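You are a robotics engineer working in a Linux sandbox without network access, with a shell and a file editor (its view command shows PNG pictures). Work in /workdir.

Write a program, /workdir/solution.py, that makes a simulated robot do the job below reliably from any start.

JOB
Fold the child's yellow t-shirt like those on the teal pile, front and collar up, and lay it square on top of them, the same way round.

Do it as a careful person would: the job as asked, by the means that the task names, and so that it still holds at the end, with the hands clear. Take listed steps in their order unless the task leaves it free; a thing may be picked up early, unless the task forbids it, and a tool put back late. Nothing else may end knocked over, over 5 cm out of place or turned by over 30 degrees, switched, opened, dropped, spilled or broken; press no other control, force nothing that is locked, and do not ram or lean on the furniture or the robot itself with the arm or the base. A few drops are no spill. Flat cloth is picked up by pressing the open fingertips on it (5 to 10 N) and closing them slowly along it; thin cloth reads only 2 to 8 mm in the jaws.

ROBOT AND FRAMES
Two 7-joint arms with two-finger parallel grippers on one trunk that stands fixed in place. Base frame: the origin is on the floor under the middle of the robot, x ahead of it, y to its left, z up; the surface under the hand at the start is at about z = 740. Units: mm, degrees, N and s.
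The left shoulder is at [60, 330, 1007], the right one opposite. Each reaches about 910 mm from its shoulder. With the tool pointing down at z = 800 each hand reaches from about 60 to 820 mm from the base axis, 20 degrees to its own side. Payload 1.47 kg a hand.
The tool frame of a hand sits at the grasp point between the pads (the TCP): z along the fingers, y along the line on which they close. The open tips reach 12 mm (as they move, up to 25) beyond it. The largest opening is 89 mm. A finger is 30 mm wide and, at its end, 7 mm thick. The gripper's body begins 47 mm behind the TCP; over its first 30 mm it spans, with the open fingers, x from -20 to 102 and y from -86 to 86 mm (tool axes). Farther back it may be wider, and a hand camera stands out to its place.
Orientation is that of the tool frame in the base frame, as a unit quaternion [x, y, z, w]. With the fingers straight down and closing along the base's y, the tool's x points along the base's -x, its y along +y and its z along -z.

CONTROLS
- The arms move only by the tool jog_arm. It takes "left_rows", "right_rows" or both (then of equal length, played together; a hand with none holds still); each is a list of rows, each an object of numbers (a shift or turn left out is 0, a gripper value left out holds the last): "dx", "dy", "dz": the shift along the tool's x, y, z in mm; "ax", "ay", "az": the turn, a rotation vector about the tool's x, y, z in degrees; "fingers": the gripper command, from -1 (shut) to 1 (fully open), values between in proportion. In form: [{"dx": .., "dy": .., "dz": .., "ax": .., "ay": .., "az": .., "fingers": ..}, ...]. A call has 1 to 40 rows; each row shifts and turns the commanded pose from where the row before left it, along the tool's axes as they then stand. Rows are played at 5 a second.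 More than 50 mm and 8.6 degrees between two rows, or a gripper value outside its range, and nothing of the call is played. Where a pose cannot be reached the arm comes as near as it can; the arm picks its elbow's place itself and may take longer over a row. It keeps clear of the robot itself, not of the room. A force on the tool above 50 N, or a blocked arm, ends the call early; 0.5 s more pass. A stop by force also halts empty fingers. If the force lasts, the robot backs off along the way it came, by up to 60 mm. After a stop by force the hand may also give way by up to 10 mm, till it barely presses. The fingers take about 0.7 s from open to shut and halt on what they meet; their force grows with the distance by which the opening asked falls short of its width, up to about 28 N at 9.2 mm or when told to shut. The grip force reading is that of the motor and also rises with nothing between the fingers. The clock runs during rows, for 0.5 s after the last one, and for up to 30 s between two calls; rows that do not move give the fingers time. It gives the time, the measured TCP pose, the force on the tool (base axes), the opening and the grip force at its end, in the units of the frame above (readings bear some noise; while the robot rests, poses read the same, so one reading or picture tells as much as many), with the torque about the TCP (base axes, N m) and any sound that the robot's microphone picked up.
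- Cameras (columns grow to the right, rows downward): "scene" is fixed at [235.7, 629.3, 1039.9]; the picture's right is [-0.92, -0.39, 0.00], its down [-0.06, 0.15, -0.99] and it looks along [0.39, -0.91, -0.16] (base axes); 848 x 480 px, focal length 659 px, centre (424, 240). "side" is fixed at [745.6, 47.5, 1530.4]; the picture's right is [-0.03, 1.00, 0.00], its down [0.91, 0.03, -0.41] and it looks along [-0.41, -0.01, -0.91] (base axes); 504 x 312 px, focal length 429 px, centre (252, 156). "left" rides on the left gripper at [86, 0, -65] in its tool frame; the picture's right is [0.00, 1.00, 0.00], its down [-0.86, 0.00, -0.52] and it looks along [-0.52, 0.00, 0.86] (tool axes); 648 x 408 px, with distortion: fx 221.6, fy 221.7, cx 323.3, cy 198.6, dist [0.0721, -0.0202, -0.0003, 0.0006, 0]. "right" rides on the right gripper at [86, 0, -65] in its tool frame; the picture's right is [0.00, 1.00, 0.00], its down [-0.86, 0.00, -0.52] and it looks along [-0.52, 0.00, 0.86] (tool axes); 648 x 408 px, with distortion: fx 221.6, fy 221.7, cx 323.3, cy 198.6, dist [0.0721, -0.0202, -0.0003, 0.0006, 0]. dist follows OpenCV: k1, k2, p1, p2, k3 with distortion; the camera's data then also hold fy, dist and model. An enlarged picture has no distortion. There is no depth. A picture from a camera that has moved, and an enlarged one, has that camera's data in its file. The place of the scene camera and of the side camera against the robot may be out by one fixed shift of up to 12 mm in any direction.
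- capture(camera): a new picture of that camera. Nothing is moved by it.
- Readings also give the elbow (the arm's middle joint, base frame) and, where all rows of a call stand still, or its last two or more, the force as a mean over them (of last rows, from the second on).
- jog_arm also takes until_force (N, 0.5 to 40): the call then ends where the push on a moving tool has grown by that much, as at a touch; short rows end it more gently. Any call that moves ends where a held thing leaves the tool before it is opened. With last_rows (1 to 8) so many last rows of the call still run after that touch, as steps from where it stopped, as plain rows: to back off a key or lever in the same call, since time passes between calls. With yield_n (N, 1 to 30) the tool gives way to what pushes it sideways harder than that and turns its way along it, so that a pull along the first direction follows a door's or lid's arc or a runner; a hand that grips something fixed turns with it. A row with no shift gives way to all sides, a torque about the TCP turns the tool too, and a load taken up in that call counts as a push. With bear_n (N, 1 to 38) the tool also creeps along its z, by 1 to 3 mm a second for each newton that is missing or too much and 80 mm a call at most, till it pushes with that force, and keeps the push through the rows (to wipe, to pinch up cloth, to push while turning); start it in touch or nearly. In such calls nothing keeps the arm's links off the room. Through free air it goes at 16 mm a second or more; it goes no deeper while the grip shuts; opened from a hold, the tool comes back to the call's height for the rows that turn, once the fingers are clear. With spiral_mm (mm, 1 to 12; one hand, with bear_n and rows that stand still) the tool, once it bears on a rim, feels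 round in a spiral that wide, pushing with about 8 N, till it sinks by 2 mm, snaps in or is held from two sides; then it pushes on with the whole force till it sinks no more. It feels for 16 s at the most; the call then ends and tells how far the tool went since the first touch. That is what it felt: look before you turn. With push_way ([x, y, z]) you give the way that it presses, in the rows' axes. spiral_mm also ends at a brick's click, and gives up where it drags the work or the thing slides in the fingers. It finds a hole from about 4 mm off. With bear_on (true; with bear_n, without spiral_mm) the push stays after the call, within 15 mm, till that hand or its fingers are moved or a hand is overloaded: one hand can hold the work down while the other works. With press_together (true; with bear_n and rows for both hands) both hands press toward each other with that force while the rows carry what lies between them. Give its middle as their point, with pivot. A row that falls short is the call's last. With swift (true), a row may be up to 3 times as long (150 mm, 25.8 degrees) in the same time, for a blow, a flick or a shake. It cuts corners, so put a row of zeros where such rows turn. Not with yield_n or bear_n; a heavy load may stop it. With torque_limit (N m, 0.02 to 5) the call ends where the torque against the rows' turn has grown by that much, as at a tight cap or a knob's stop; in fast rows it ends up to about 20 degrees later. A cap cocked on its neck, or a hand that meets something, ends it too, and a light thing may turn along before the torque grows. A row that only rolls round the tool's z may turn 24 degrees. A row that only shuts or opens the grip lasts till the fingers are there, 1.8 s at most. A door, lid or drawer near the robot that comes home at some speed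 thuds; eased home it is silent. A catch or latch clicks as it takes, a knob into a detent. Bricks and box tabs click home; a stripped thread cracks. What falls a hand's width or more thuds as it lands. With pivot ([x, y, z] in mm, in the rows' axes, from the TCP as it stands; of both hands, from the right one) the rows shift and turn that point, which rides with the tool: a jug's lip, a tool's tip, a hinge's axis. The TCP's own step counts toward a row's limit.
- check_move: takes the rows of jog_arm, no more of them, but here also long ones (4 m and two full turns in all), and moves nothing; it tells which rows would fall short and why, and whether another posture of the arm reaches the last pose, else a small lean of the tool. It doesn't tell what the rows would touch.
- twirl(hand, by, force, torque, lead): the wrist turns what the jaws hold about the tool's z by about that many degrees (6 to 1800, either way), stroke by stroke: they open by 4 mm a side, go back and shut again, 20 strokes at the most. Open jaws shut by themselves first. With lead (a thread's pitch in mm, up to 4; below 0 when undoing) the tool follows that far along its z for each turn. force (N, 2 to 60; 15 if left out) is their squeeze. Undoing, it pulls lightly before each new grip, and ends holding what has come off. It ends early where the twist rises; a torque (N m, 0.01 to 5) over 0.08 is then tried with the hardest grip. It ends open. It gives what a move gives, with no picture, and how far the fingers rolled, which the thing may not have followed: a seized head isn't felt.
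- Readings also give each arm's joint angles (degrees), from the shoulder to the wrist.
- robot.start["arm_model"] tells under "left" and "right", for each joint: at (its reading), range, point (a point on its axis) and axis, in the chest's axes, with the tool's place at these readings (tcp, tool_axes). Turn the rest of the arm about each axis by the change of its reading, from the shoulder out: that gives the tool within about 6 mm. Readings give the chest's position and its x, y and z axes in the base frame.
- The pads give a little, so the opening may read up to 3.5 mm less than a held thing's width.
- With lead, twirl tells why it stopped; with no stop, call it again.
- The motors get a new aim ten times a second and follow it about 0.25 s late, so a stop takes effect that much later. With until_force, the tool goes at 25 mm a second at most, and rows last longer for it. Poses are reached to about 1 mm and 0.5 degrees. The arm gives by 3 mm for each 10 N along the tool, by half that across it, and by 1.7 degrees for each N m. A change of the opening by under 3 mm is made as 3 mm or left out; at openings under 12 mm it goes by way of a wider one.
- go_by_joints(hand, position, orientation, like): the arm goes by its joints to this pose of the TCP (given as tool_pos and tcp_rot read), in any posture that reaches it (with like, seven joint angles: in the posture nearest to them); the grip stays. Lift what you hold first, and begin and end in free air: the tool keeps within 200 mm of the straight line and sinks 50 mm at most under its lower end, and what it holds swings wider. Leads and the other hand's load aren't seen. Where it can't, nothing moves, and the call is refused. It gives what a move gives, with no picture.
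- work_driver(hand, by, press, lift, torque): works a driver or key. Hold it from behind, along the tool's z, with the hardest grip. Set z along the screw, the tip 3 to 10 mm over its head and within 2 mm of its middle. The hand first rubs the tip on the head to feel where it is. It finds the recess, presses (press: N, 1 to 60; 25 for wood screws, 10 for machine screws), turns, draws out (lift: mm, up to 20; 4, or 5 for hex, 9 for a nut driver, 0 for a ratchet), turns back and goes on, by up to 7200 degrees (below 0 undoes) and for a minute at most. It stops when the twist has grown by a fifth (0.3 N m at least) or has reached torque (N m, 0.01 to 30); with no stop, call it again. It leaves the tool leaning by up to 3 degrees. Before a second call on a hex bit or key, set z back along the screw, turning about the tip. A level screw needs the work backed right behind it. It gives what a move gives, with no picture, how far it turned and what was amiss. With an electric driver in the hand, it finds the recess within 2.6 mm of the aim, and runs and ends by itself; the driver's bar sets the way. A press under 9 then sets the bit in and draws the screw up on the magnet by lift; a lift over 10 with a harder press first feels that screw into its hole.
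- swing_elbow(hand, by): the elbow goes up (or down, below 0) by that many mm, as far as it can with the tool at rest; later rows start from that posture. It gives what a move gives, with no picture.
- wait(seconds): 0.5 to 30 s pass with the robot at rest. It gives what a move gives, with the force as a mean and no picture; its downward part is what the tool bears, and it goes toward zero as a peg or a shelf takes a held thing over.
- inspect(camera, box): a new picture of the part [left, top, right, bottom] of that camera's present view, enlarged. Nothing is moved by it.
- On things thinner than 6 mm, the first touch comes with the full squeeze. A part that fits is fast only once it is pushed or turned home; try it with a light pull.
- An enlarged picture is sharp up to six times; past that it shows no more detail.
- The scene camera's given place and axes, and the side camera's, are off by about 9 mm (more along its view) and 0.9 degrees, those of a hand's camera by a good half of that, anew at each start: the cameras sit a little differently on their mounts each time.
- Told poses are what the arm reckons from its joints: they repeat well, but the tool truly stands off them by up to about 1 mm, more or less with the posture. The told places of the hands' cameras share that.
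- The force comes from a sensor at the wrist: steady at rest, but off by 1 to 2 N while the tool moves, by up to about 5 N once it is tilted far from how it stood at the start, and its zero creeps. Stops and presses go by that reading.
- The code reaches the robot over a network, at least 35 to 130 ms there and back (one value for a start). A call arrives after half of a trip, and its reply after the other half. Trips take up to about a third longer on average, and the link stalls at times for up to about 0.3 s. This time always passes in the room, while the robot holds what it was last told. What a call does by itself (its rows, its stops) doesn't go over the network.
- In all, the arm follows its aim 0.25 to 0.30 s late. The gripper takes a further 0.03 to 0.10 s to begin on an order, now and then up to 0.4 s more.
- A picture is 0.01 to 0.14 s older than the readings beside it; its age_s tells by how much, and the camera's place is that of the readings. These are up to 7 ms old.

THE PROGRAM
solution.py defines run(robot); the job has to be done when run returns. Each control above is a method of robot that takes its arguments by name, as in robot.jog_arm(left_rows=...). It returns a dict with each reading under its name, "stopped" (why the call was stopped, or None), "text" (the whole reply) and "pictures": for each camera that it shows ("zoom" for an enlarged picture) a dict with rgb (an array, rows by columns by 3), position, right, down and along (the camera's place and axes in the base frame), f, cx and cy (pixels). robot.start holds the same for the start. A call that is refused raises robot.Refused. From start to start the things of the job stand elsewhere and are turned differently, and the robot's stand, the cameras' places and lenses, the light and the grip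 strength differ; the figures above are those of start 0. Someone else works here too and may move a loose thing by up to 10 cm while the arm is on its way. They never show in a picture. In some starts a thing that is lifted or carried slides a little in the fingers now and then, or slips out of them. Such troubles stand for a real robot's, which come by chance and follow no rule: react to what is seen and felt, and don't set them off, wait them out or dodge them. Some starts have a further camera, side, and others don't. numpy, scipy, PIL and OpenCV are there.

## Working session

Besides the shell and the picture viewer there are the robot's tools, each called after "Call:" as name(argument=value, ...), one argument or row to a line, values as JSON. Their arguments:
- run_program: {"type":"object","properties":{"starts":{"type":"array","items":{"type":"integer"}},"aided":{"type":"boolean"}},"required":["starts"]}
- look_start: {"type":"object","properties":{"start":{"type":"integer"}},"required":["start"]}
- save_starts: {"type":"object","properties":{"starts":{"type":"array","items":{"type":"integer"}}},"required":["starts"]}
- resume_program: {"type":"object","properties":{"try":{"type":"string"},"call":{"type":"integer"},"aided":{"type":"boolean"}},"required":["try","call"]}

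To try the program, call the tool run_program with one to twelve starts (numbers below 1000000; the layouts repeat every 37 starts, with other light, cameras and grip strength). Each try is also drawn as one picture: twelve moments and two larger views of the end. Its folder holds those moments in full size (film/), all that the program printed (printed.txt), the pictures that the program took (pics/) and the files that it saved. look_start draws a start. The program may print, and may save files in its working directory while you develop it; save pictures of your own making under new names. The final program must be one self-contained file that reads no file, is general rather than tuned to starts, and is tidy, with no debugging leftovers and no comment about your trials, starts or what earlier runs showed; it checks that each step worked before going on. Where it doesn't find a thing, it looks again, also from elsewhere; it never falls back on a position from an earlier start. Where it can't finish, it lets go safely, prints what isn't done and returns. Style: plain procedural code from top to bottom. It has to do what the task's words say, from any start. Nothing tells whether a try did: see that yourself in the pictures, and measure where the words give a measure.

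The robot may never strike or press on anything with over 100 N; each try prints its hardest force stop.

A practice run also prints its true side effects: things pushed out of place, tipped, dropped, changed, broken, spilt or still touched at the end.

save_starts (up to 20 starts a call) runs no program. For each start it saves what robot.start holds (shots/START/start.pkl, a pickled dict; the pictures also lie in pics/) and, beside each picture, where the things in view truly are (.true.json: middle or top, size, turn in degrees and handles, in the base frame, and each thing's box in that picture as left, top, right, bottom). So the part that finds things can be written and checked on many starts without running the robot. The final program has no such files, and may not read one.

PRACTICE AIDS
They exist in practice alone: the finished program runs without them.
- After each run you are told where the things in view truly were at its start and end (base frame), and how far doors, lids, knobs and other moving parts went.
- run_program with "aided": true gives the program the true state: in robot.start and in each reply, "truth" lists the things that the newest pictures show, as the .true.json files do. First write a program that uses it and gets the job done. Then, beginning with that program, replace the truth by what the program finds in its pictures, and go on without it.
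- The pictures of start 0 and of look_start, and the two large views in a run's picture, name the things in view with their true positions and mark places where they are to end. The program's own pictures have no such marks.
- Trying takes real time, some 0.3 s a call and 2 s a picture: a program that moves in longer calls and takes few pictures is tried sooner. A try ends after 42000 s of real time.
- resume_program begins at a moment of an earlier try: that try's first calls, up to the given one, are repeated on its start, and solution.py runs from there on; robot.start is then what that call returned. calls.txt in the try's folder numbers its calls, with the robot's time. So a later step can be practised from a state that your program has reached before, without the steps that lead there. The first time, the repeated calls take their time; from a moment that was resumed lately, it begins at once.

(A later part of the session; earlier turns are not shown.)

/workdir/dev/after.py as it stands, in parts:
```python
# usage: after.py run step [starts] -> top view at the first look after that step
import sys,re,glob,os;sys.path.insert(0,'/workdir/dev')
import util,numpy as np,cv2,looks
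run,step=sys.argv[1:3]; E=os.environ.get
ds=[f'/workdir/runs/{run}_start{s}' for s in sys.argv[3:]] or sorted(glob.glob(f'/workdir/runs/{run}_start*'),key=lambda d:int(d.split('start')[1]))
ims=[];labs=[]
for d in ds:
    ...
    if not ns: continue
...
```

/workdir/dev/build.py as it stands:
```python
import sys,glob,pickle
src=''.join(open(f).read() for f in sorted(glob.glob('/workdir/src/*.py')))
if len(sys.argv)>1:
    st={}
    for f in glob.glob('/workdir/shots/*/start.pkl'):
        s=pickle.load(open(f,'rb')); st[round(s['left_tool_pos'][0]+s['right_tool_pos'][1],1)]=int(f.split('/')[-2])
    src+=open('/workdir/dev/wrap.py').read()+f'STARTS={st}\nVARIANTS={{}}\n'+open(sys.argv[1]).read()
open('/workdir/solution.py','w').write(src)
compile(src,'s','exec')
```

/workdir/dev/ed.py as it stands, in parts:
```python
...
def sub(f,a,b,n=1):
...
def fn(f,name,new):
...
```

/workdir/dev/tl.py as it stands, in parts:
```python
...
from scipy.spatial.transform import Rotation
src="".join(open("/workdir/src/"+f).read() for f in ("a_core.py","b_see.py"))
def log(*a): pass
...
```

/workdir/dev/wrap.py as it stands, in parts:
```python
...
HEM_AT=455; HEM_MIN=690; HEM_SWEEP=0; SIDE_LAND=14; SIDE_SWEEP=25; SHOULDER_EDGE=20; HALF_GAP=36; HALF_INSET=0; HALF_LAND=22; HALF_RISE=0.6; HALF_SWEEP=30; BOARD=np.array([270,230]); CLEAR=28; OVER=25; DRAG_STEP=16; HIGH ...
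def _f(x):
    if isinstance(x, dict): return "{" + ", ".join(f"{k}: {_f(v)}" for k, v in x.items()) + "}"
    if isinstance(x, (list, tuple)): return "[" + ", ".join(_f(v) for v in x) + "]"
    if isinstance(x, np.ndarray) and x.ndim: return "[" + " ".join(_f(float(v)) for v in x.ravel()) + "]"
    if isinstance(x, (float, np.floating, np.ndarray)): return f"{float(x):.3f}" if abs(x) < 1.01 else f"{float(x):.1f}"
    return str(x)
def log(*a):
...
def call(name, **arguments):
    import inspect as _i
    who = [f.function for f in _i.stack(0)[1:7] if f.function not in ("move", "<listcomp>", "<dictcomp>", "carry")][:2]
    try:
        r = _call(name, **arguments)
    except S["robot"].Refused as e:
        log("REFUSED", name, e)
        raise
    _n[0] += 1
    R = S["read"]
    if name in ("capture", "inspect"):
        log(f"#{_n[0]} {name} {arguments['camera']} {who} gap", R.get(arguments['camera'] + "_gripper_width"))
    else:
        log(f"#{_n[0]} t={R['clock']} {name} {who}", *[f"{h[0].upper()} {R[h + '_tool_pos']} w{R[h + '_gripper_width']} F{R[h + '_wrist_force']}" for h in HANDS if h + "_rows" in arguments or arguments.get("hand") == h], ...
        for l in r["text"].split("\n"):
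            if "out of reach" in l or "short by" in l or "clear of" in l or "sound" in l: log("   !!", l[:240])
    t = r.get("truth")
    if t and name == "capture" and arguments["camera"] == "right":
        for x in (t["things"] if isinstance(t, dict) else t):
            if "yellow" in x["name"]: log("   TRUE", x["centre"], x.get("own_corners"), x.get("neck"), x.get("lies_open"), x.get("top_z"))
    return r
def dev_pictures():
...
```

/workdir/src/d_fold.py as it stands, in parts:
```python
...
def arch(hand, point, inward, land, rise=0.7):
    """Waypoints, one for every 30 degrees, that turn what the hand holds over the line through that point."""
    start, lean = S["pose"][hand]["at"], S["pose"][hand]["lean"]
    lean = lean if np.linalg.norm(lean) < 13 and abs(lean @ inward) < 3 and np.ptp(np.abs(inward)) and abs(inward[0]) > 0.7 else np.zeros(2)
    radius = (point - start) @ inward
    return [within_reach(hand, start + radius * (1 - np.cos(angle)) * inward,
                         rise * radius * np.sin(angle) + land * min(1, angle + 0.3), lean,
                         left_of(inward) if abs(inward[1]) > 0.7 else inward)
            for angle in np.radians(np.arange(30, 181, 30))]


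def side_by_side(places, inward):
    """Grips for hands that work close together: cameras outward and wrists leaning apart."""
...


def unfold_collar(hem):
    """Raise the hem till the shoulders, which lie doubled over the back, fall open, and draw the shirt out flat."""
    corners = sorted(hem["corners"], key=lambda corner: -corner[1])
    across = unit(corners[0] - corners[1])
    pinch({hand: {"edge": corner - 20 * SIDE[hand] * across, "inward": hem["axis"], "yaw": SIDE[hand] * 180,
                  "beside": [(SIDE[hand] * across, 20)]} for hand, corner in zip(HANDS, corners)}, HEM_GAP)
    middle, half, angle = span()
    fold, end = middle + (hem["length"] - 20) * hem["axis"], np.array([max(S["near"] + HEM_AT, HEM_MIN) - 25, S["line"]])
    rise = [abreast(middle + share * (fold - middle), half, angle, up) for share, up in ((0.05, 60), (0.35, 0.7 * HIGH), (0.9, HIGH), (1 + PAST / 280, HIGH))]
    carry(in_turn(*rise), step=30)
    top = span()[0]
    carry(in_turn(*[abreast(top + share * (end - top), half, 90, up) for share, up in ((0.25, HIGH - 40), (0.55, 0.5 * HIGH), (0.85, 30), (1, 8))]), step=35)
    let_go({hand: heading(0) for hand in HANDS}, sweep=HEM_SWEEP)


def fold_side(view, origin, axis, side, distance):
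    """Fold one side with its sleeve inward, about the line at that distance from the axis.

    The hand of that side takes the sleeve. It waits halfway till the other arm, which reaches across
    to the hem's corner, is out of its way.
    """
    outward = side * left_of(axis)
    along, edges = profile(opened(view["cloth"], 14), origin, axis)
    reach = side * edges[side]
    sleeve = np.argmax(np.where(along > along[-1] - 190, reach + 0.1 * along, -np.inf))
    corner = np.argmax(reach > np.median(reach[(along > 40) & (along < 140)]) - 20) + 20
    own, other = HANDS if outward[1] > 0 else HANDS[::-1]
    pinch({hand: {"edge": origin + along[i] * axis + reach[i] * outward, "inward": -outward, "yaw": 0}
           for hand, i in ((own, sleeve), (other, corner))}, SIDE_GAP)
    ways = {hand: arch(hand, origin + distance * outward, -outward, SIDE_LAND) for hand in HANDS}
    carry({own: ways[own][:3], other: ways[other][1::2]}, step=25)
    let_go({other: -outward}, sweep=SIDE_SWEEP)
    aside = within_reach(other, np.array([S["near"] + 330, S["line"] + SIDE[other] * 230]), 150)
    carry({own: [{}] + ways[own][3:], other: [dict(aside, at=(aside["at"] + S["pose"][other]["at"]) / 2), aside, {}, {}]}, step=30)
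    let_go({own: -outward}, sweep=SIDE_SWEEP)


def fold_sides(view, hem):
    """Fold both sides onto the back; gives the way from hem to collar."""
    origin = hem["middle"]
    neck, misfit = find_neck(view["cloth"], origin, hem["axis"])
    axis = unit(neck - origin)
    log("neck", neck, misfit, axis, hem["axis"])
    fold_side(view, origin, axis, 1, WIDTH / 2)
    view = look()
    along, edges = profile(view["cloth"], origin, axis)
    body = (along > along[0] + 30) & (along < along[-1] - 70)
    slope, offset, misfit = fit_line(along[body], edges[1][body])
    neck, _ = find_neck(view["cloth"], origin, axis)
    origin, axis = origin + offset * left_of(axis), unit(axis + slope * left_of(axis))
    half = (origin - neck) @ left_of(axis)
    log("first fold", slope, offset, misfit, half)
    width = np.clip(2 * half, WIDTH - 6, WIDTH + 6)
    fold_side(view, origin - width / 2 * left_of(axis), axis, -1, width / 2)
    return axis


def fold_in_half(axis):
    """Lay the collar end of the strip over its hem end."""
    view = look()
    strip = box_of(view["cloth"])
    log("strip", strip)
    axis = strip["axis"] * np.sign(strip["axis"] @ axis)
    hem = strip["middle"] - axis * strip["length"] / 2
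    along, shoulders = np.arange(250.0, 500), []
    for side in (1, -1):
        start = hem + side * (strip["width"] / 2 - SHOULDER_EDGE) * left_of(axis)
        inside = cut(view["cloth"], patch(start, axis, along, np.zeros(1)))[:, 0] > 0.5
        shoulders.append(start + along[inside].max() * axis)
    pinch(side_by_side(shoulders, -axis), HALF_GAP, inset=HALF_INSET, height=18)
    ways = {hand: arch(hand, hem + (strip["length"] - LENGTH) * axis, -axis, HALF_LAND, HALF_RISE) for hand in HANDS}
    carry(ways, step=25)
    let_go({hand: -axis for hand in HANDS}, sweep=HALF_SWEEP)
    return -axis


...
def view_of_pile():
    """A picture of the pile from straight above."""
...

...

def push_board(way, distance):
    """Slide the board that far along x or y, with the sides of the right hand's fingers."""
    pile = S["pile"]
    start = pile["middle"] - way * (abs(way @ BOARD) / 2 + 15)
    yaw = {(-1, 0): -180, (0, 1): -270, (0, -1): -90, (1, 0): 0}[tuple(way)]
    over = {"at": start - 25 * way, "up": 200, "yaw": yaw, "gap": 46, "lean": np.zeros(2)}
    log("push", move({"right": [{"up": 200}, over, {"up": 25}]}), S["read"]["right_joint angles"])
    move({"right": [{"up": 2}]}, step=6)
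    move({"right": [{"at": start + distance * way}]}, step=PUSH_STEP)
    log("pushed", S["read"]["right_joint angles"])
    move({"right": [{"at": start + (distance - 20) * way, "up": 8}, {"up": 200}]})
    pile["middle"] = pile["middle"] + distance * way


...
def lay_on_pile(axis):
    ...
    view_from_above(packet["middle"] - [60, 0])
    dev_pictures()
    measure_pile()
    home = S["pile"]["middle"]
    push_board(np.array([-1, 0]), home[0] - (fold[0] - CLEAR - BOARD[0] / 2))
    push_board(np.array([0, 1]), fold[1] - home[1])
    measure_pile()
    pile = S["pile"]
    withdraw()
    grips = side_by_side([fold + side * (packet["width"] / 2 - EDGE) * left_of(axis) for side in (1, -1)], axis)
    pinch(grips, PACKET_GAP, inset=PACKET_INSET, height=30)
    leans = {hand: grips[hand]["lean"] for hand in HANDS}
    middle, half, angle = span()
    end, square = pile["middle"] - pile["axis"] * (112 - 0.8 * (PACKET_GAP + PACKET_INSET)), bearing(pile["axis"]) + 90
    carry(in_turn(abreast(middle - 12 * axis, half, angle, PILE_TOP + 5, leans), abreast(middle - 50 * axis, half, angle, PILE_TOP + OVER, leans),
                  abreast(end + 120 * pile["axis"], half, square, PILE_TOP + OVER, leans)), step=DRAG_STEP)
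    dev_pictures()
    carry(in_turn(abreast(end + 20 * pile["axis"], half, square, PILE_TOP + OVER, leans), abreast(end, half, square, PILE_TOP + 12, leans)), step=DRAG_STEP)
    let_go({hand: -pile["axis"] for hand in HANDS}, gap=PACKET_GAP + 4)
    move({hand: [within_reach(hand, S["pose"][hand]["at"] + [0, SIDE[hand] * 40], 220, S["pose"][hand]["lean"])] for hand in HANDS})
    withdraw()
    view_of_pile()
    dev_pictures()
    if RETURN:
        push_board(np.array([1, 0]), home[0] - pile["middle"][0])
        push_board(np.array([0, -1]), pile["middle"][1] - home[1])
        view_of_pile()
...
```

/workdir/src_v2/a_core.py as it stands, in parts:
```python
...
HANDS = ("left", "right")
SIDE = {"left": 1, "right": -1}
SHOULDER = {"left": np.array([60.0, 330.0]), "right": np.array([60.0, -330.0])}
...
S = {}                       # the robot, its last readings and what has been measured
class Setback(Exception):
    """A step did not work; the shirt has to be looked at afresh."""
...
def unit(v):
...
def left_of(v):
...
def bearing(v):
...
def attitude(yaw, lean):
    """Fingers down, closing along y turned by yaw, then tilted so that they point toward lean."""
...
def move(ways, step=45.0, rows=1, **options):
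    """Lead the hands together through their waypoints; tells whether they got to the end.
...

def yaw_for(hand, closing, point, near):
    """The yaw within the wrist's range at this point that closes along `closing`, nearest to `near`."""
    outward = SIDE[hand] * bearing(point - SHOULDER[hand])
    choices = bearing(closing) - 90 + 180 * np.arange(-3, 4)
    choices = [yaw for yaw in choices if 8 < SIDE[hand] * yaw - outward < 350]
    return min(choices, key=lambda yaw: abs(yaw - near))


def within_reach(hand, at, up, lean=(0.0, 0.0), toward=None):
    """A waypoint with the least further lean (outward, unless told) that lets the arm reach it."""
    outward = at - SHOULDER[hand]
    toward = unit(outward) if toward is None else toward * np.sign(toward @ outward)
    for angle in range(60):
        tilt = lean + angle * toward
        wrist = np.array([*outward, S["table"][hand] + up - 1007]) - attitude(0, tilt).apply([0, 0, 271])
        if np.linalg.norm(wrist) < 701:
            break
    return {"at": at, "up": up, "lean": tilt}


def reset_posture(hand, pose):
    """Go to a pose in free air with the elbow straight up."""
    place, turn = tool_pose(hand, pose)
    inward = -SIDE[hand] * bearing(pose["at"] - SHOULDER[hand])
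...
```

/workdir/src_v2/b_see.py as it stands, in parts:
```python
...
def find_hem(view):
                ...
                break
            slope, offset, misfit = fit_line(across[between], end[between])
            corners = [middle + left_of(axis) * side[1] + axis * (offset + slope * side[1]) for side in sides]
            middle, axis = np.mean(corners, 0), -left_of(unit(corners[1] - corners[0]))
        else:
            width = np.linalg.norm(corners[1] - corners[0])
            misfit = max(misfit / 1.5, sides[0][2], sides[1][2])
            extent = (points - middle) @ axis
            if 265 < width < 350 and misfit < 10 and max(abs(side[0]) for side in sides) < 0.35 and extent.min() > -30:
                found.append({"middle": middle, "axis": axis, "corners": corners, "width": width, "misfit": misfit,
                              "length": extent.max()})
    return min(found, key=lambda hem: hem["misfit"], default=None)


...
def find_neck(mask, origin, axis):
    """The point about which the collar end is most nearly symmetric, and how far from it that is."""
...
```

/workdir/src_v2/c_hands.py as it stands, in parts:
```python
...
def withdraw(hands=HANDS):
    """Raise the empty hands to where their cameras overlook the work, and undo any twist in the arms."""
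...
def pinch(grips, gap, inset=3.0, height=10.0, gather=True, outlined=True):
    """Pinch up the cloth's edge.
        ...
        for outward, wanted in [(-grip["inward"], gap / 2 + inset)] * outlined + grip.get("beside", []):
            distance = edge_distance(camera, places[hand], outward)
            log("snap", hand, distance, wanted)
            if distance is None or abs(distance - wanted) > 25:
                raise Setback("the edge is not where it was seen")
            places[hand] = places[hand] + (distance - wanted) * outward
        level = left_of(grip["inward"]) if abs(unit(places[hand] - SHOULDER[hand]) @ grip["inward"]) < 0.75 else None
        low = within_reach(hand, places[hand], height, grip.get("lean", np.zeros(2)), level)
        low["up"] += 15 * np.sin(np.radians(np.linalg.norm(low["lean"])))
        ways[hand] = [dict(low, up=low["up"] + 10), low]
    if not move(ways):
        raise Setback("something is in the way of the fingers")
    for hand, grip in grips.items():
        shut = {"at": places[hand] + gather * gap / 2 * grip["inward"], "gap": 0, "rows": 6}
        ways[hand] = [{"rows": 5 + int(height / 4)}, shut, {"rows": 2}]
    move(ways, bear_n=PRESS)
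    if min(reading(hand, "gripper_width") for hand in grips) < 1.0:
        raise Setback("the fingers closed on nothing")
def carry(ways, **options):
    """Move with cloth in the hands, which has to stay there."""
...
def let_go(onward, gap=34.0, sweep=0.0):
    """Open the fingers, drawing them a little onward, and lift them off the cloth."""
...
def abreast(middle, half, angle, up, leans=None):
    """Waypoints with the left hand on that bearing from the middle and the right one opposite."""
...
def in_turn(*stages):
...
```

View /workdir/view/a.png

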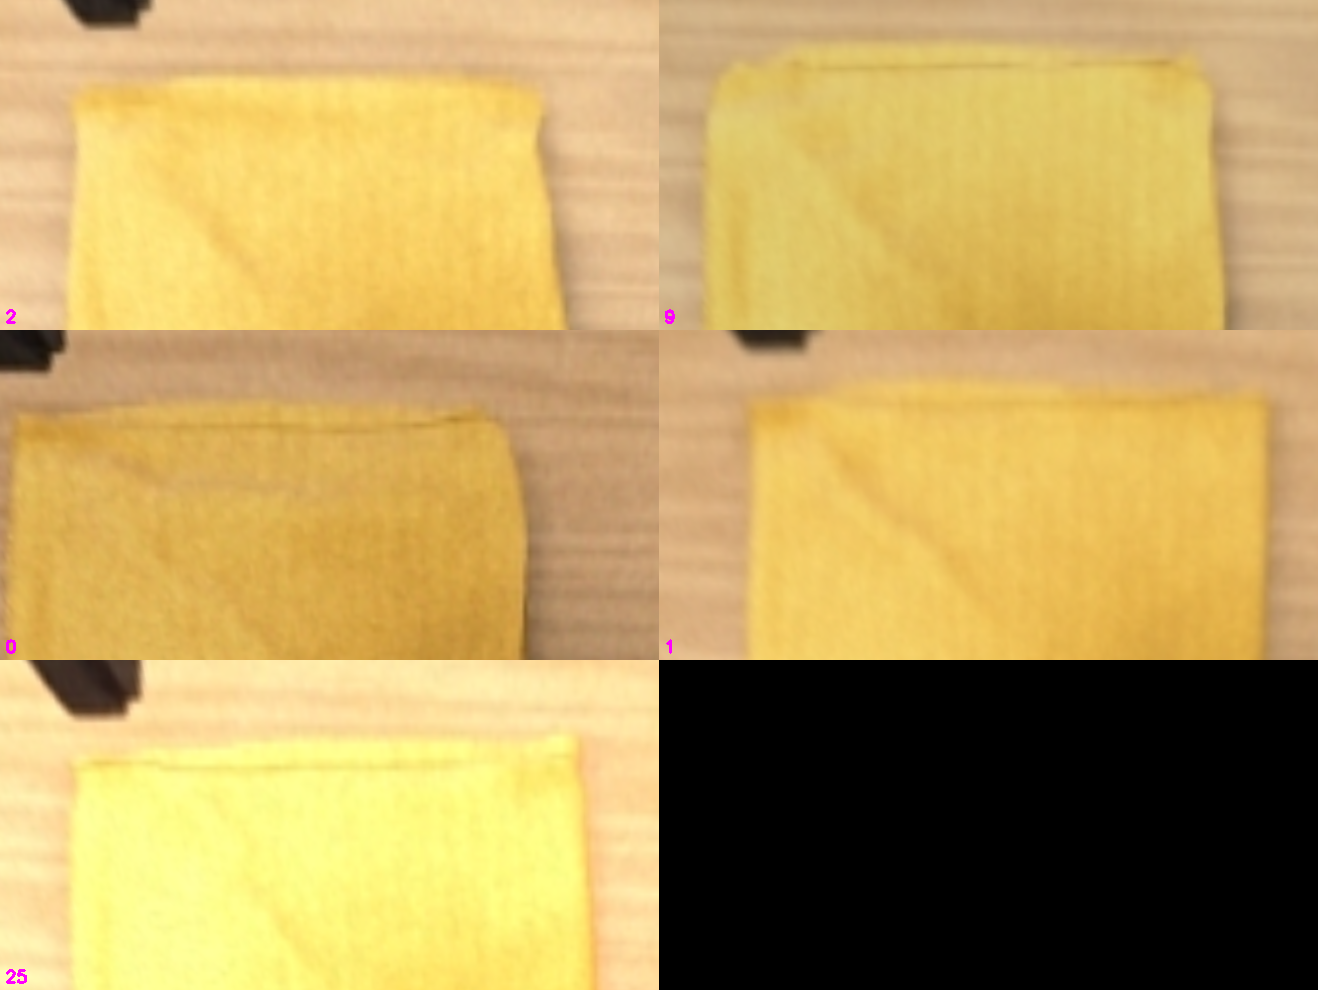

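```bash
cd /workdir; python - <<'E'
import sys; sys.path.insert(0,'dev')
from ed import sub,fn
fn('a_core.py','within_reach','''
def within_reach(hand, at, up, lean=(0.0, 0.0), toward=None):
    """A waypoint with the least further lean (outward, unless told) that lets the arm reach it.

    The height is that of the fingertips' lowest corner.
    """
    outward = at - SHOULDER[hand]
    toward = unit(outward) if toward is None else toward * np.sign(toward @ outward)
    for angle in range(60):
        tilt = lean + angle * toward
        wrist = np.array([*outward, S["table"][hand] + up - 1007]) - attitude(0, tilt).apply([0, 0, 271])
        if np.linalg.norm(wrist) < 699:
            break
    return {"at": at, "up": up + 15 * np.sin(np.radians(np.linalg.norm(tilt))), "lean": tilt}
''')
sub('a_core.py','def yaw_for(','''def go(ways, **options):
    if not move(ways, **options):
        raise Setback("the way is blocked")


def yaw_for(''')
sub('c_hands.py','''        low["up"] += 15 * np.sin(np.radians(np.linalg.norm(low["lean"])))\n''','')
fn('d_fold.py','arch','''
def arch(hand, point, inward, land, rise, lean, toward, clear=0.0):
    """Waypoints, one for every 30 degrees, that turn what the hand holds over the line through that point."""
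    start = S["pose"][hand]["at"]
    radius = (point - start) @ inward
    return [within_reach(hand, start + radius * (1 - np.cos(angle)) * inward,
                         (rise * radius + clear) * np.sin(angle) + land * min(1, angle + 0.3), lean, toward)
            for angle in np.radians(np.arange(30, 181, 30))]
''')
sub('d_fold.py','''"beside": [(SIDE[hand] * across, 20)]} for hand, corner in zip(HANDS, corners)}, HEM_GAP)''','''"beside": [(SIDE[hand] * across, BESIDE)]} for hand, corner in zip(HANDS, corners)}, HEM_GAP, inset=HEM_INSET)''')
sub('d_fold.py','corner - 20 * SIDE[hand] * across','corner - BESIDE * SIDE[hand] * across')
sub('d_fold.py','(0.85, 30), (1, 8))','(0.85, 30), (1, 7))')
s=open('src/d_fold.py').read()
a=s.index('    pinch({hand: {"edge": origin + along[i]'); b=s.index('def fold_sides')
s=s[:a]+'''    leans = {own: NEAR_LEAN * -axis, other: np.zeros(2)}
    pinch({hand: {"edge": origin + along[i] * axis + reach[i] * outward, "inward": -outward, "yaw": 0, "lean": leans[hand]}
           for hand, i in ((own, sleeve), (other, corner))}, SIDE_GAP, inset=SIDE_INSET)
    ways = {hand: arch(hand, origin + distance * outward, -outward, SIDE_LAND, 0.7, leans[hand], axis, CORNER_CLEAR * (hand == other)) for hand in HANDS}
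    carry({own: ways[own][:LAG], other: ways[other][:LAG - 2] + ways[other][-2:] if LAG > 3 else ways[other][1::2]}, step=25)
    let_go({other: -outward}, sweep=CORNER_SWEEP)
    aside = within_reach(other, np.array([S["near"] + 330, S["line"] + SIDE[other] * 230]), 150)
    rest = ways[own][LAG:]
    carry({own: [{}] + rest, other: [aside] + [{}] * len(rest)})
    let_go({own: -outward}, sweep=SIDE_SWEEP)


'''+s[b:]
open('src/d_fold.py','w').write(s)
sub('d_fold.py','''    neck, _ = find_neck(view["cloth"], origin, axis)
    origin, axis = origin + offset * left_of(axis), unit(axis + slope * left_of(axis))''','''    neck, _ = find_neck(view["cloth"], origin, axis)
    offset, slope = offset + 200 * (slope - np.clip(slope, -0.04, 0.04)), np.clip(slope, -0.04, 0.04)
    origin, axis = origin + offset * left_of(axis), unit(axis + slope * left_of(axis))''')
sub('d_fold.py','''    pinch(side_by_side(shoulders, -axis), HALF_GAP, inset=HALF_INSET, height=18)
    ways = {hand: arch(hand, hem + (strip["length"] - LENGTH) * axis, -axis, HALF_LAND, HALF_RISE) for hand in HANDS}''','''    grips = side_by_side(shoulders, -axis)
    pinch(grips, HALF_GAP, inset=HALF_INSET, height=18)
    ways = {hand: arch(hand, hem + (strip["length"] - LENGTH) * axis, -axis, HALF_LAND, HALF_RISE, grips[hand]["lean"], axis) for hand in HANDS}''')
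fn('d_fold.py','push_board','''
def push_board(way, distance):
    """Slide the board that far along x or y, with the sides of the right hand's fingers."""
    pile = S["pile"]
    start = pile["middle"] - way * (abs(way @ BOARD) / 2 + 15)
    yaw = {(-1, 0): -180, (0, 1): -270, (0, -1): -90, (1, 0): 0}[tuple(way)]
    over = {"at": start - 25 * way, "up": 200, "yaw": yaw, "gap": 46, "lean": np.zeros(2)}
    go({"right": [{"up": 200}, over, {"up": 110}]})
    go({"right": [{"up": 2}]}, step=5, until_force=6)
    go({"right": [{"at": start + distance * way}]}, step=PUSH_STEP)
    go({"right": [{"at": start + (distance - 20) * way, "up": 8}, {"up": 200}]})
    pile["middle"] = pile["middle"] + distance * way
''')
s=open('src/d_fold.py').read()
a=s.index('    end, square = pile["middle"]'); b=s.index('    let_go({hand: -pile["axis"]')
s=s[:a]+'''    edge, square = pile["middle"] + pile["axis"] * 110, bearing(pile["axis"]) + 90
    stages = [abreast(middle - 12 * axis, half, angle, PILE_TOP + 5, leans)]
    stages += [abreast(edge + x * pile["axis"], half, square, PILE_TOP + up, leans) for x, up in PATH]
    carry(in_turn(*stages), step=DRAG_STEP)
    dev_pictures()
    end = edge - (220 - 0.8 * (PACKET_GAP + PACKET_INSET)) * pile["axis"]
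    carry(in_turn(*[abreast(end + x * pile["axis"], half, square, PILE_TOP + up, leans) for x, up in PATH2]), step=DRAG_STEP)
'''+s[b:]
s=s.replace('''    withdraw()
    view_of_pile()
    dev_pictures()
    if RETURN:
''','''    withdraw()
    view_of_pile()
    dev_pictures()
    if RETURN:
        go({"left": [{"at": np.array([S["near"] + 100, 480])}]})
''')
open('src/d_fold.py','w').write(s)
sub('b_see.py','265 < width < 350','245 < width < 350')
sub('dev/wrap.py','def _f(x):','''BESIDE=20; HEM_INSET=3; NEAR_LEAN=15; SIDE_INSET=3; CORNER_CLEAR=10; LAG=4; CORNER_SWEEP=0; SIDE_LAND=16; HEM_AT=440; HEM_MIN=680; LENGTH=240; WIDTH=182; FOLD_AT=40; HALF_SWEEP=45; HALF_LAND=20; HALF_RISE=0.55; RETURN=False
P60=dict(PATH=[(20,60),(-80,65)],PATH2=[(40,60),(8,35),(0,12)])
P90=dict(PATH=[(20,80),(-80,95)],PATH2=[(45,80),(12,45),(0,12)])
P120=dict(PATH=[(20,90),(-60,125)],PATH2=[(70,115),(25,70),(5,35),(0,12)])
P160=dict(PATH=[(30,100),(-20,165)],PATH2=[(110,155),(55,115),(18,65),(0,12)])
globals().update(P90)
def _f(x):''',1)
sub('dev/wrap.py','''x.get("top_z"))''','''x.get("top_z"))
            elif who[-1:] in (["view_of_pile"], ["lay_on_pile"]): log("   TRUE", x["name"][:11], x["centre"], x["yaw"])''')
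E
cat > dev/v1.py <<'E'

D=dict
VARIANTS={
0:D(P90,RETURN=True),
1:D(P120,HEM_INSET=-3,LAG=5,RETURN=True),
2:D(P160,BESIDE=12,CORNER_CLEAR=20),
9:D(P60,HEM_INSET=-3,BESIDE=12,NEAR_LEAN=20),
20:D(P90,HEM_INSET=-7,HEM_GAP=32,SIDE_INSET=-3,LAG=3,CORNER_CLEAR=20),
25:D(P120,HEM_INSET=9,SIDE_INSET=-3,SIDE_GAP=24,DRAG_STEP=30),
3:D(P160,HEM_INSET=-3,SIDE_LAND=22,DRAG_STEP=30),
7:D(P60,BESIDE=12,SIDE_LAND=22,CORNER_SWEEP=20,DRAG_STEP=40),
13:D(P90,HEM_INSET=-3,BESIDE=12,WIDTH=174,LAG=5,NEAR_LEAN=20,EDGE=20),
21:D(P120,HEM_INSET=-7,HEM_GAP=32,BESIDE=12,WIDTH=174,EDGE=20),
23:D(P160,HEM_INSET=9,BESIDE=12,WIDTH=174,CORNER_CLEAR=0,PACKET_GAP=40,PACKET_INSET=-3),
30:D(P90,HEM_INSET=-3,HEM_GAP=34,WIDTH=174,SIDE_INSET=-3,PACKET_GAP=40,PACKET_INSET=-8),
}
E
python dev/build.py dev/v1.py; sed -n '/^def fold_side(/,/^def fold_sides/p' solution.py; python -m pyflakes solution.py 2>/dev/null | head
```

```text
def fold_side(view, origin, axis, side, distance):
    """Fold one side with its sleeve inward, about the line at that distance from the axis.

    The hand of that side takes the sleeve. It waits halfway till the other arm, which reaches across
    to the hem's corner, is out of its way.
    """
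    outward = side * left_of(axis)
    along, edges = profile(opened(view["cloth"], 14), origin, axis)
    reach = side * edges[side]
    sleeve = np.argmax(np.where(along > along[-1] - 190, reach + 0.1 * along, -np.inf))
    corner = np.argmax(reach > np.median(reach[(along > 40) & (along < 140)]) - 20) + 20
    own, other = HANDS if outward[1] > 0 else HANDS[::-1]
    leans = {own: NEAR_LEAN * -axis, other: np.zeros(2)}
    pinch({hand: {"edge": origin + along[i] * axis + reach[i] * outward, "inward": -outward, "yaw": 0, "lean": leans[hand]}
           for hand, i in ((own, sleeve), (other, corner))}, SIDE_GAP, inset=SIDE_INSET)
    ways = {hand: arch(hand, origin + distance * outward, -outward, SIDE_LAND, 0.7, leans[hand], axis, CORNER_CLEAR * (hand == other)) for hand in HANDS}
    carry({own: ways[own][:LAG], other: ways[other][:LAG - 2] + ways[other][-2:] if LAG > 3 else ways[other][1::2]}, step=25)
    let_go({other: -outward}, sweep=CORNER_SWEEP)
    aside = within_reach(other, np.array([S["near"] + 330, S["line"] + SIDE[other] * 230]), 150)
    rest = ways[own][LAG:]
    carry({own: [{}] + rest, other: [aside] + [{}] * len(rest)})
    let_go({own: -outward}, sweep=SIDE_SWEEP)


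def fold_sides(view, hem):
```

```bash
cd /workdir; python - <<'E'
import sys; sys.path.insert(0,'dev')
from ed import sub,fn
fn('d_fold.py','arch','''
def arch(hand, point, inward, land, rise, lean, toward, clear=0.0, count=6):
    """Waypoints that turn what the hand holds over the line through that point."""
    start = S["pose"][hand]["at"]
    radius = (point - start) @ inward
    return [within_reach(hand, start + radius * (1 - np.cos(angle)) * inward,
                         (rise * radius + clear) * np.sin(angle) + land * min(1, angle + 0.3), lean, toward)
            for angle in np.linspace(0, np.pi, count + 1)[1:]]
''')
sub('d_fold.py','CORNER_CLEAR * (hand == other)) for hand in HANDS}','CORNER_CLEAR * (hand == other), LAG + 1 if hand == other else 8) for hand in HANDS}')
sub('d_fold.py','carry({own: ways[own][:LAG], other: ways[other][:LAG - 2] + ways[other][-2:] if LAG > 3 else ways[other][1::2]}, step=25)','carry({own: ways[own][:LAG + 1], other: ways[other]}, step=25)')
sub('d_fold.py','rest = ways[own][LAG:]','rest = ways[own][LAG + 1:]')
E
python dev/build.py dev/v1.py
```

```text
(no output)
```

Call:
run_program(
  starts=[0,1,2,9,20,25,3,7,13,21,23,30],
  aided=true,
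)

```text
start 0: the program ran to its end; ended at 291 s after 135 calls; force stops 0; side effects: none; picture: runs/014_start0/film.png
truly, at the start (base frame, mm): yellow t-shirt middle [474.0, 54.0, 772.0], its own corners (two of the hem, then the upper outer ends) [[395.0, 50.0, 741.0], [467.0, 59.0, 741.0], [523.0, -44.0, 741.0], [419.0, 131.0, 741.0]], the middle of its top edge [558.0, 32.0, 745.0], 20% lying open; folded teal t-shirt middle [416.0, -385.0, 779.0], turned -89.0 degrees; folded teal t-shirt middle [426.0, -380.0, 758.0], turned -91.0 degrees; linen board middle [421.0, -380.0, 744.0], turned -90.0 degrees
truly, at the end (base frame, mm): yellow t-shirt middle [408.0, -368.0, 802.0], its own corners (two of the hem, then the upper outer ends) [[504.0, -276.0, 799.0], [483.0, -434.0, 798.0], [424.0, -328.0, 807.0], [411.0, -390.0, 799.0]], the middle of its top edge [509.0, -371.0, 796.0], 27% lying open

start 1: the program ran to its end; ended at 294 s after 132 calls; force stops 0; side effects: none; picture: runs/014_start1/film.png
truly, at the start (base frame, mm): yellow t-shirt middle [474.0, 4.0, 772.0], its own corners (two of the hem, then the upper outer ends) [[395.0, 0.0, 741.0], [467.0, 9.0, 741.0], [523.0, -94.0, 741.0], [419.0, 81.0, 741.0]], the middle of its top edge [558.0, -18.0, 745.0], 20% lying open; folded teal t-shirt middle [410.0, -438.0, 779.0], turned -88.0 degrees; folded teal t-shirt middle [420.0, -434.0, 758.0], turned -91.0 degrees; linen board middle [415.0, -434.0, 744.0], turned -90.0 degrees
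truly, at the end (base frame, mm): yellow t-shirt middle [393.0, -433.0, 803.0], its own corners (two of the hem, then the upper outer ends) [[467.0, -414.0, 802.0], [492.0, -461.0, 802.0], [405.0, -409.0, 815.0], [418.0, -452.0, 794.0]], the middle of its top edge [497.0, -437.0, 798.0], 25% lying open

start 2: the program ran to its end; ended at 264 s after 121 calls; force stops 0; side effects: linen board was pushed out of place; picture: runs/014_start2/film.png
truly, at the start (base frame, mm): yellow t-shirt middle [524.0, -96.0, 772.0], its own corners (two of the hem, then the upper outer ends) [[445.0, -100.0, 741.0], [517.0, -91.0, 741.0], [573.0, -194.0, 741.0], [469.0, -19.0, 741.0]], the middle of its top edge [608.0, -118.0, 745.0], 20% lying open; folded teal t-shirt middle [463.0, -541.0, 779.0], turned -88.0 degrees
truly, at the end (base frame, mm): yellow t-shirt middle [355.0, -8.0, 803.0], its own corners (two of the hem, then the upper outer ends) [[454.0, 45.0, 803.0], [427.0, -77.0, 808.0], [397.0, -13.0, 799.0], [378.0, -6.0, 801.0]], the middle of its top edge [460.0, 10.0, 796.0], 30% lying open; folded teal t-shirt middle [355.0, -14.0, 779.0], turned -89.0 degrees; folded teal t-shirt middle [365.0, -10.0, 758.0], turned -91.0 degrees; linen board middle [360.0, -9.0, 744.0], turned -90.0 degrees

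start 9: the program ran to its end; ended at 246 s after 121 calls; force stops 0; side effects: linen board was pushed out of place; picture: runs/014_start9/film.png
truly, at the start (base frame, mm): yellow t-shirt middle [574.0, -96.0, 772.0], its own corners (two of the hem, then the upper outer ends) [[495.0, -100.0, 741.0], [567.0, -91.0, 741.0], [623.0, -194.0, 741.0], [519.0, -19.0, 741.0]], the middle of its top edge [658.0, -118.0, 745.0], 20% lying open; folded teal t-shirt middle [516.0, -534.0, 779.0], turned -89.0 degrees; folded teal t-shirt middle [526.0, -530.0, 758.0], turned -91.0 degrees; linen board middle [521.0, -530.0, 744.0], turned -90.0 degrees
truly, at the end (base frame, mm): yellow t-shirt middle [396.0, -8.0, 802.0], its own corners (two of the hem, then the upper outer ends) [[493.0, 11.0, 799.0], [482.0, -35.0, 801.0], [419.0, 45.0, 803.0], [396.0, -19.0, 803.0]], the middle of its top edge [504.0, -8.0, 797.0], 26% lying open; folded teal t-shirt middle [399.0, -8.0, 779.0], turned -89.0 degrees; folded teal t-shirt middle [409.0, -4.0, 758.0], turned -92.0 degrees; linen board middle [404.0, -3.0, 744.0], turned -90.0 degrees

start 20: the program ran to its end; ended at 252 s after 121 calls; force stops 0; side effects: linen board was pushed out of place; picture: runs/014_start20/film.png
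truly, at the start (base frame, mm): yellow t-shirt middle [524.0, 4.0, 772.0], its own corners (two of the hem, then the upper outer ends) [[445.0, 0.0, 741.0], [517.0, 9.0, 741.0], [573.0, -94.0, 741.0], [469.0, 81.0, 741.0]], the middle of its top edge [608.0, -18.0, 745.0], 20% lying open; folded teal t-shirt middle [466.0, -435.0, 779.0], turned -89.0 degrees; folded teal t-shirt middle [476.0, -431.0, 758.0], turned -91.0 degrees; linen board middle [471.0, -430.0, 744.0], turned -90.0 degrees
truly, at the end (base frame, mm): yellow t-shirt middle [350.0, -3.0, 802.0], its own corners (two of the hem, then the upper outer ends) [[427.0, 26.0, 802.0], [427.0, -44.0, 805.0], [387.0, 42.0, 806.0], [380.0, 17.0, 796.0]], the middle of its top edge [454.0, -5.0, 783.0], 27% lying open; folded teal t-shirt middle [321.0, 3.0, 779.0], turned -90.0 degrees; folded teal t-shirt middle [361.0, 6.0, 758.0], turned -91.0 degrees; linen board middle [356.0, 6.0, 744.0], turned -90.0 degrees

start 25: the program ran to its end; ended at 260 s after 121 calls; force stops 0; side effects: linen board was pushed out of place; picture: runs/014_start25/film.png
truly, at the start (base frame, mm): yellow t-shirt middle [524.0, -46.0, 772.0], its own corners (two of the hem, then the upper outer ends) [[445.0, -50.0, 741.0], [517.0, -41.0, 741.0], [573.0, -144.0, 741.0], [469.0, 31.0, 741.0]], the middle of its top edge [608.0, -68.0, 745.0], 20% lying open; folded teal t-shirt middle [466.0, -485.0, 779.0], turned -89.0 degrees; folded teal t-shirt middle [476.0, -480.0, 758.0], turned -91.0 degrees; linen board middle [471.0, -480.0, 744.0], turned -90.0 degrees
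truly, at the end (base frame, mm): yellow t-shirt middle [349.0, 11.0, 802.0], its own corners (two of the hem, then the upper outer ends) [[417.0, 56.0, 798.0], [436.0, -26.0, 804.0], [366.0, 70.0, 803.0], [412.0, 19.0, 798.0]], the middle of its top edge [460.0, -32.0, 792.0], 27% lying open; folded teal t-shirt middle [354.0, 7.0, 779.0], turned -89.0 degrees; folded teal t-shirt middle [364.0, 11.0, 758.0], turned -92.0 degrees; linen board middle [359.0, 12.0, 744.0], turned -90.0 degrees

start 3: the program ran to its end; ended at 259 s after 121 calls; force stops 0; side effects: linen board was pushed out of place; picture: runs/014_start3/film.png
truly, at the start (base frame, mm): yellow t-shirt middle [474.0, 4.0, 772.0], its own corners (two of the hem, then the upper outer ends) [[395.0, 0.0, 741.0], [467.0, 9.0, 741.0], [523.0, -94.0, 741.0], [419.0, 81.0, 741.0]], the middle of its top edge [558.0, -18.0, 745.0], 20% lying open; folded teal t-shirt middle [409.0, -439.0, 779.0], turned -88.0 degrees; folded teal t-shirt middle [420.0, -434.0, 758.0], turned -91.0 degrees; linen board middle [415.0, -434.0, 744.0], turned -89.0 degrees
truly, at the end (base frame, mm): yellow t-shirt middle [331.0, -3.0, 803.0], its own corners (two of the hem, then the upper outer ends) [[423.0, 18.0, 803.0], [420.0, -35.0, 799.0], [385.0, 24.0, 803.0], [351.0, -38.0, 801.0]], the middle of its top edge [436.0, 4.0, 793.0], 27% lying open; folded teal t-shirt middle [330.0, -7.0, 779.0], turned -89.0 degrees; folded teal t-shirt middle [340.0, -3.0, 758.0], turned -92.0 degrees; linen board middle [335.0, -2.0, 744.0], turned -90.0 degrees

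start 7: the program ran to its end; ended at 244 s after 120 calls; force stops 0; side effects: linen board was pushed out of place; picture: runs/014_start7/film.png
truly, at the start (base frame, mm): yellow t-shirt middle [474.0, 4.0, 772.0], its own corners (two of the hem, then the upper outer ends) [[395.0, 0.0, 741.0], [467.0, 9.0, 741.0], [523.0, -94.0, 741.0], [419.0, 81.0, 741.0]], the middle of its top edge [558.0, -18.0, 745.0], 20% lying open; folded teal t-shirt middle [416.0, -435.0, 779.0], turned -89.0 degrees; folded teal t-shirt middle [426.0, -430.0, 758.0], turned -91.0 degrees
truly, at the end (base frame, mm): yellow t-shirt middle [342.0, 0.0, 803.0], its own corners (two of the hem, then the upper outer ends) [[431.0, 39.0, 802.0], [424.0, -29.0, 798.0], [371.0, 38.0, 802.0], [362.0, -17.0, 802.0]], the middle of its top edge [449.0, 9.0, 791.0], 26% lying open; folded teal t-shirt middle [338.0, -3.0, 779.0], turned -89.0 degrees; folded teal t-shirt middle [355.0, 1.0, 758.0], turned -92.0 degrees; linen board middle [350.0, 2.0, 744.0], turned -90.0 degrees

start 13: the program ran to its end; ended at 266 s after 122 calls; force stops 0; side effects: linen board was pushed out of place; picture: runs/014_start13/film.png
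truly, at the start (base frame, mm): yellow t-shirt middle [474.0, -96.0, 772.0], its own corners (two of the hem, then the upper outer ends) [[395.0, -100.0, 741.0], [467.0, -91.0, 741.0], [523.0, -194.0, 741.0], [419.0, -19.0, 741.0]], the middle of its top edge [558.0, -118.0, 745.0], 20% lying open; folded teal t-shirt middle [416.0, -535.0, 779.0], turned -89.0 degrees; folded teal t-shirt middle [426.0, -530.0, 758.0], turned -91.0 degrees; linen board middle [421.0, -530.0, 744.0], turned -90.0 degrees
truly, at the end (base frame, mm): yellow t-shirt middle [328.0, -10.0, 804.0], its own corners (two of the hem, then the upper outer ends) [[401.0, 5.0, 808.0], [430.0, -12.0, 800.0], [352.0, 43.0, 807.0], [331.0, -13.0, 805.0]], the middle of its top edge [436.0, -17.0, 800.0], 23% lying open; folded teal t-shirt middle [332.0, -14.0, 779.0], turned -89.0 degrees; folded teal t-shirt middle [342.0, -10.0, 758.0], turned -91.0 degrees; linen board middle [337.0, -9.0, 744.0], turned -90.0 degrees

start 21: the program ran to its end; ended at 163 s after 83 calls; force stops 0; side effects: none; picture: runs/014_start21/film.png
truly, at the start (base frame, mm): yellow t-shirt middle [574.0, -96.0, 772.0], its own corners (two of the hem, then the upper outer ends) [[495.0, -100.0, 741.0], [567.0, -91.0, 741.0], [623.0, -194.0, 741.0], [519.0, -19.0, 741.0]], the middle of its top edge [658.0, -118.0, 745.0], 20% lying open; folded teal t-shirt middle [516.0, -534.0, 779.0], turned -89.0 degrees; folded teal t-shirt middle [526.0, -530.0, 758.0], turned -91.0 degrees; linen board middle [521.0, -530.0, 744.0], turned -90.0 degrees
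truly, at the end (base frame, mm): yellow t-shirt middle [512.0, 4.0, 748.0], its own corners (two of the hem, then the upper outer ends) [[727.0, 27.0, 754.0], [708.0, -47.0, 760.0], [416.0, 50.0, 761.0], [424.0, -43.0, 759.0]], the middle of its top edge [320.0, -5.0, 742.0], 46% lying open

start 23: the program ran to its end; ended at 255 s after 122 calls; force stops 0; side effects: linen board was pushed out of place; picture: runs/014_start23/film.png
truly, at the start (base frame, mm): yellow t-shirt middle [524.0, 4.0, 772.0], its own corners (two of the hem, then the upper outer ends) [[445.0, 0.0, 741.0], [517.0, 9.0, 741.0], [573.0, -94.0, 741.0], [469.0, 81.0, 741.0]], the middle of its top edge [608.0, -18.0, 745.0], 20% lying open; folded teal t-shirt middle [466.0, -435.0, 779.0], turned -89.0 degrees; folded teal t-shirt middle [476.0, -430.0, 758.0], turned -91.0 degrees; linen board middle [471.0, -430.0, 744.0], turned -90.0 degrees
truly, at the end (base frame, mm): yellow t-shirt middle [341.0, 1.0, 804.0], its own corners (two of the hem, then the upper outer ends) [[418.0, 72.0, 800.0], [422.0, -4.0, 797.0], [368.0, 46.0, 815.0], [342.0, 48.0, 802.0]], the middle of its top edge [453.0, -5.0, 791.0], 25% lying open; folded teal t-shirt middle [351.0, 0.0, 779.0], turned -89.0 degrees; folded teal t-shirt middle [361.0, 3.0, 758.0], turned -92.0 degrees; linen board middle [356.0, 4.0, 744.0], turned -90.0 degrees

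start 30: the program ran to its end; ended at 259 s after 121 calls; force stops 0; side effects: linen board was pushed out of place; picture: runs/014_start30/film.png
truly, at the start (base frame, mm): yellow t-shirt middle [524.0, -46.0, 772.0], its own corners (two of the hem, then the upper outer ends) [[445.0, -50.0, 741.0], [517.0, -41.0, 741.0], [573.0, -144.0, 741.0], [469.0, 31.0, 741.0]], the middle of its top edge [608.0, -68.0, 745.0], 20% lying open; folded teal t-shirt middle [466.0, -485.0, 779.0], turned -89.0 degrees; folded teal t-shirt middle [476.0, -480.0, 758.0], turned -91.0 degrees; linen board middle [471.0, -480.0, 744.0], turned -90.0 degrees
truly, at the end (base frame, mm): yellow t-shirt middle [333.0, 5.0, 802.0], its own corners (two of the hem, then the upper outer ends) [[420.0, 33.0, 800.0], [421.0, -16.0, 798.0], [358.0, 75.0, 808.0], [342.0, -33.0, 799.0]], the middle of its top edge [441.0, 8.0, 791.0], 26% lying open; folded teal t-shirt middle [342.0, -7.0, 779.0], turned -89.0 degrees; folded teal t-shirt middle [352.0, -4.0, 758.0], turned -92.0 degrees; linen board middle [347.0, -3.0, 744.0], turned -90.0 degrees
```

```bash
cd /workdir; rm -f view/*.png; python dev/pk.py 014 0 1 2 9 20 25; cp view/a.png view/b.png;  python dev/pk.py 014 3 7 13 23 30; cp view/a.png view/c.png; LAST=1 X="(-30,520)" Y="(-180,180)" N=6 H=370 python dev/after.py 014 fold_side; grep -B4 SETBACK runs/014_start21/log.txt | cut -c1-220
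```

```text
   TRUE [510.0, 3.0, 748.0] [[728.0, 26.0, 754.0], [708.0, -47.0, 760.0], [412.0, 45.0, 759.0], [421.0, -45.0, 759.0]] [312.0, -3.0, 742.0] 0.480 768.0
snap right 20.5 18.0
#77 t=149.0 jog_arm ['pinch', 'fold_in_half'] L [323.5, 65.2, 785.4] w35.6 F[0.3, 0.0, 0.4] R [321.5, -66.4, 785.5] w36.0 F[-0.2, 0.0, 0.7] 
#78 t=153.0 jog_arm ['pinch', 'fold_in_half'] L [341.9, 61.7, 770.0] w0.0 F[-1.6, -0.4, 7.4] R [338.9, -62.3, 770.2] w6.4 F[-2.0, -0.2, 7.4] 
SETBACK the fingers closed on nothing
```

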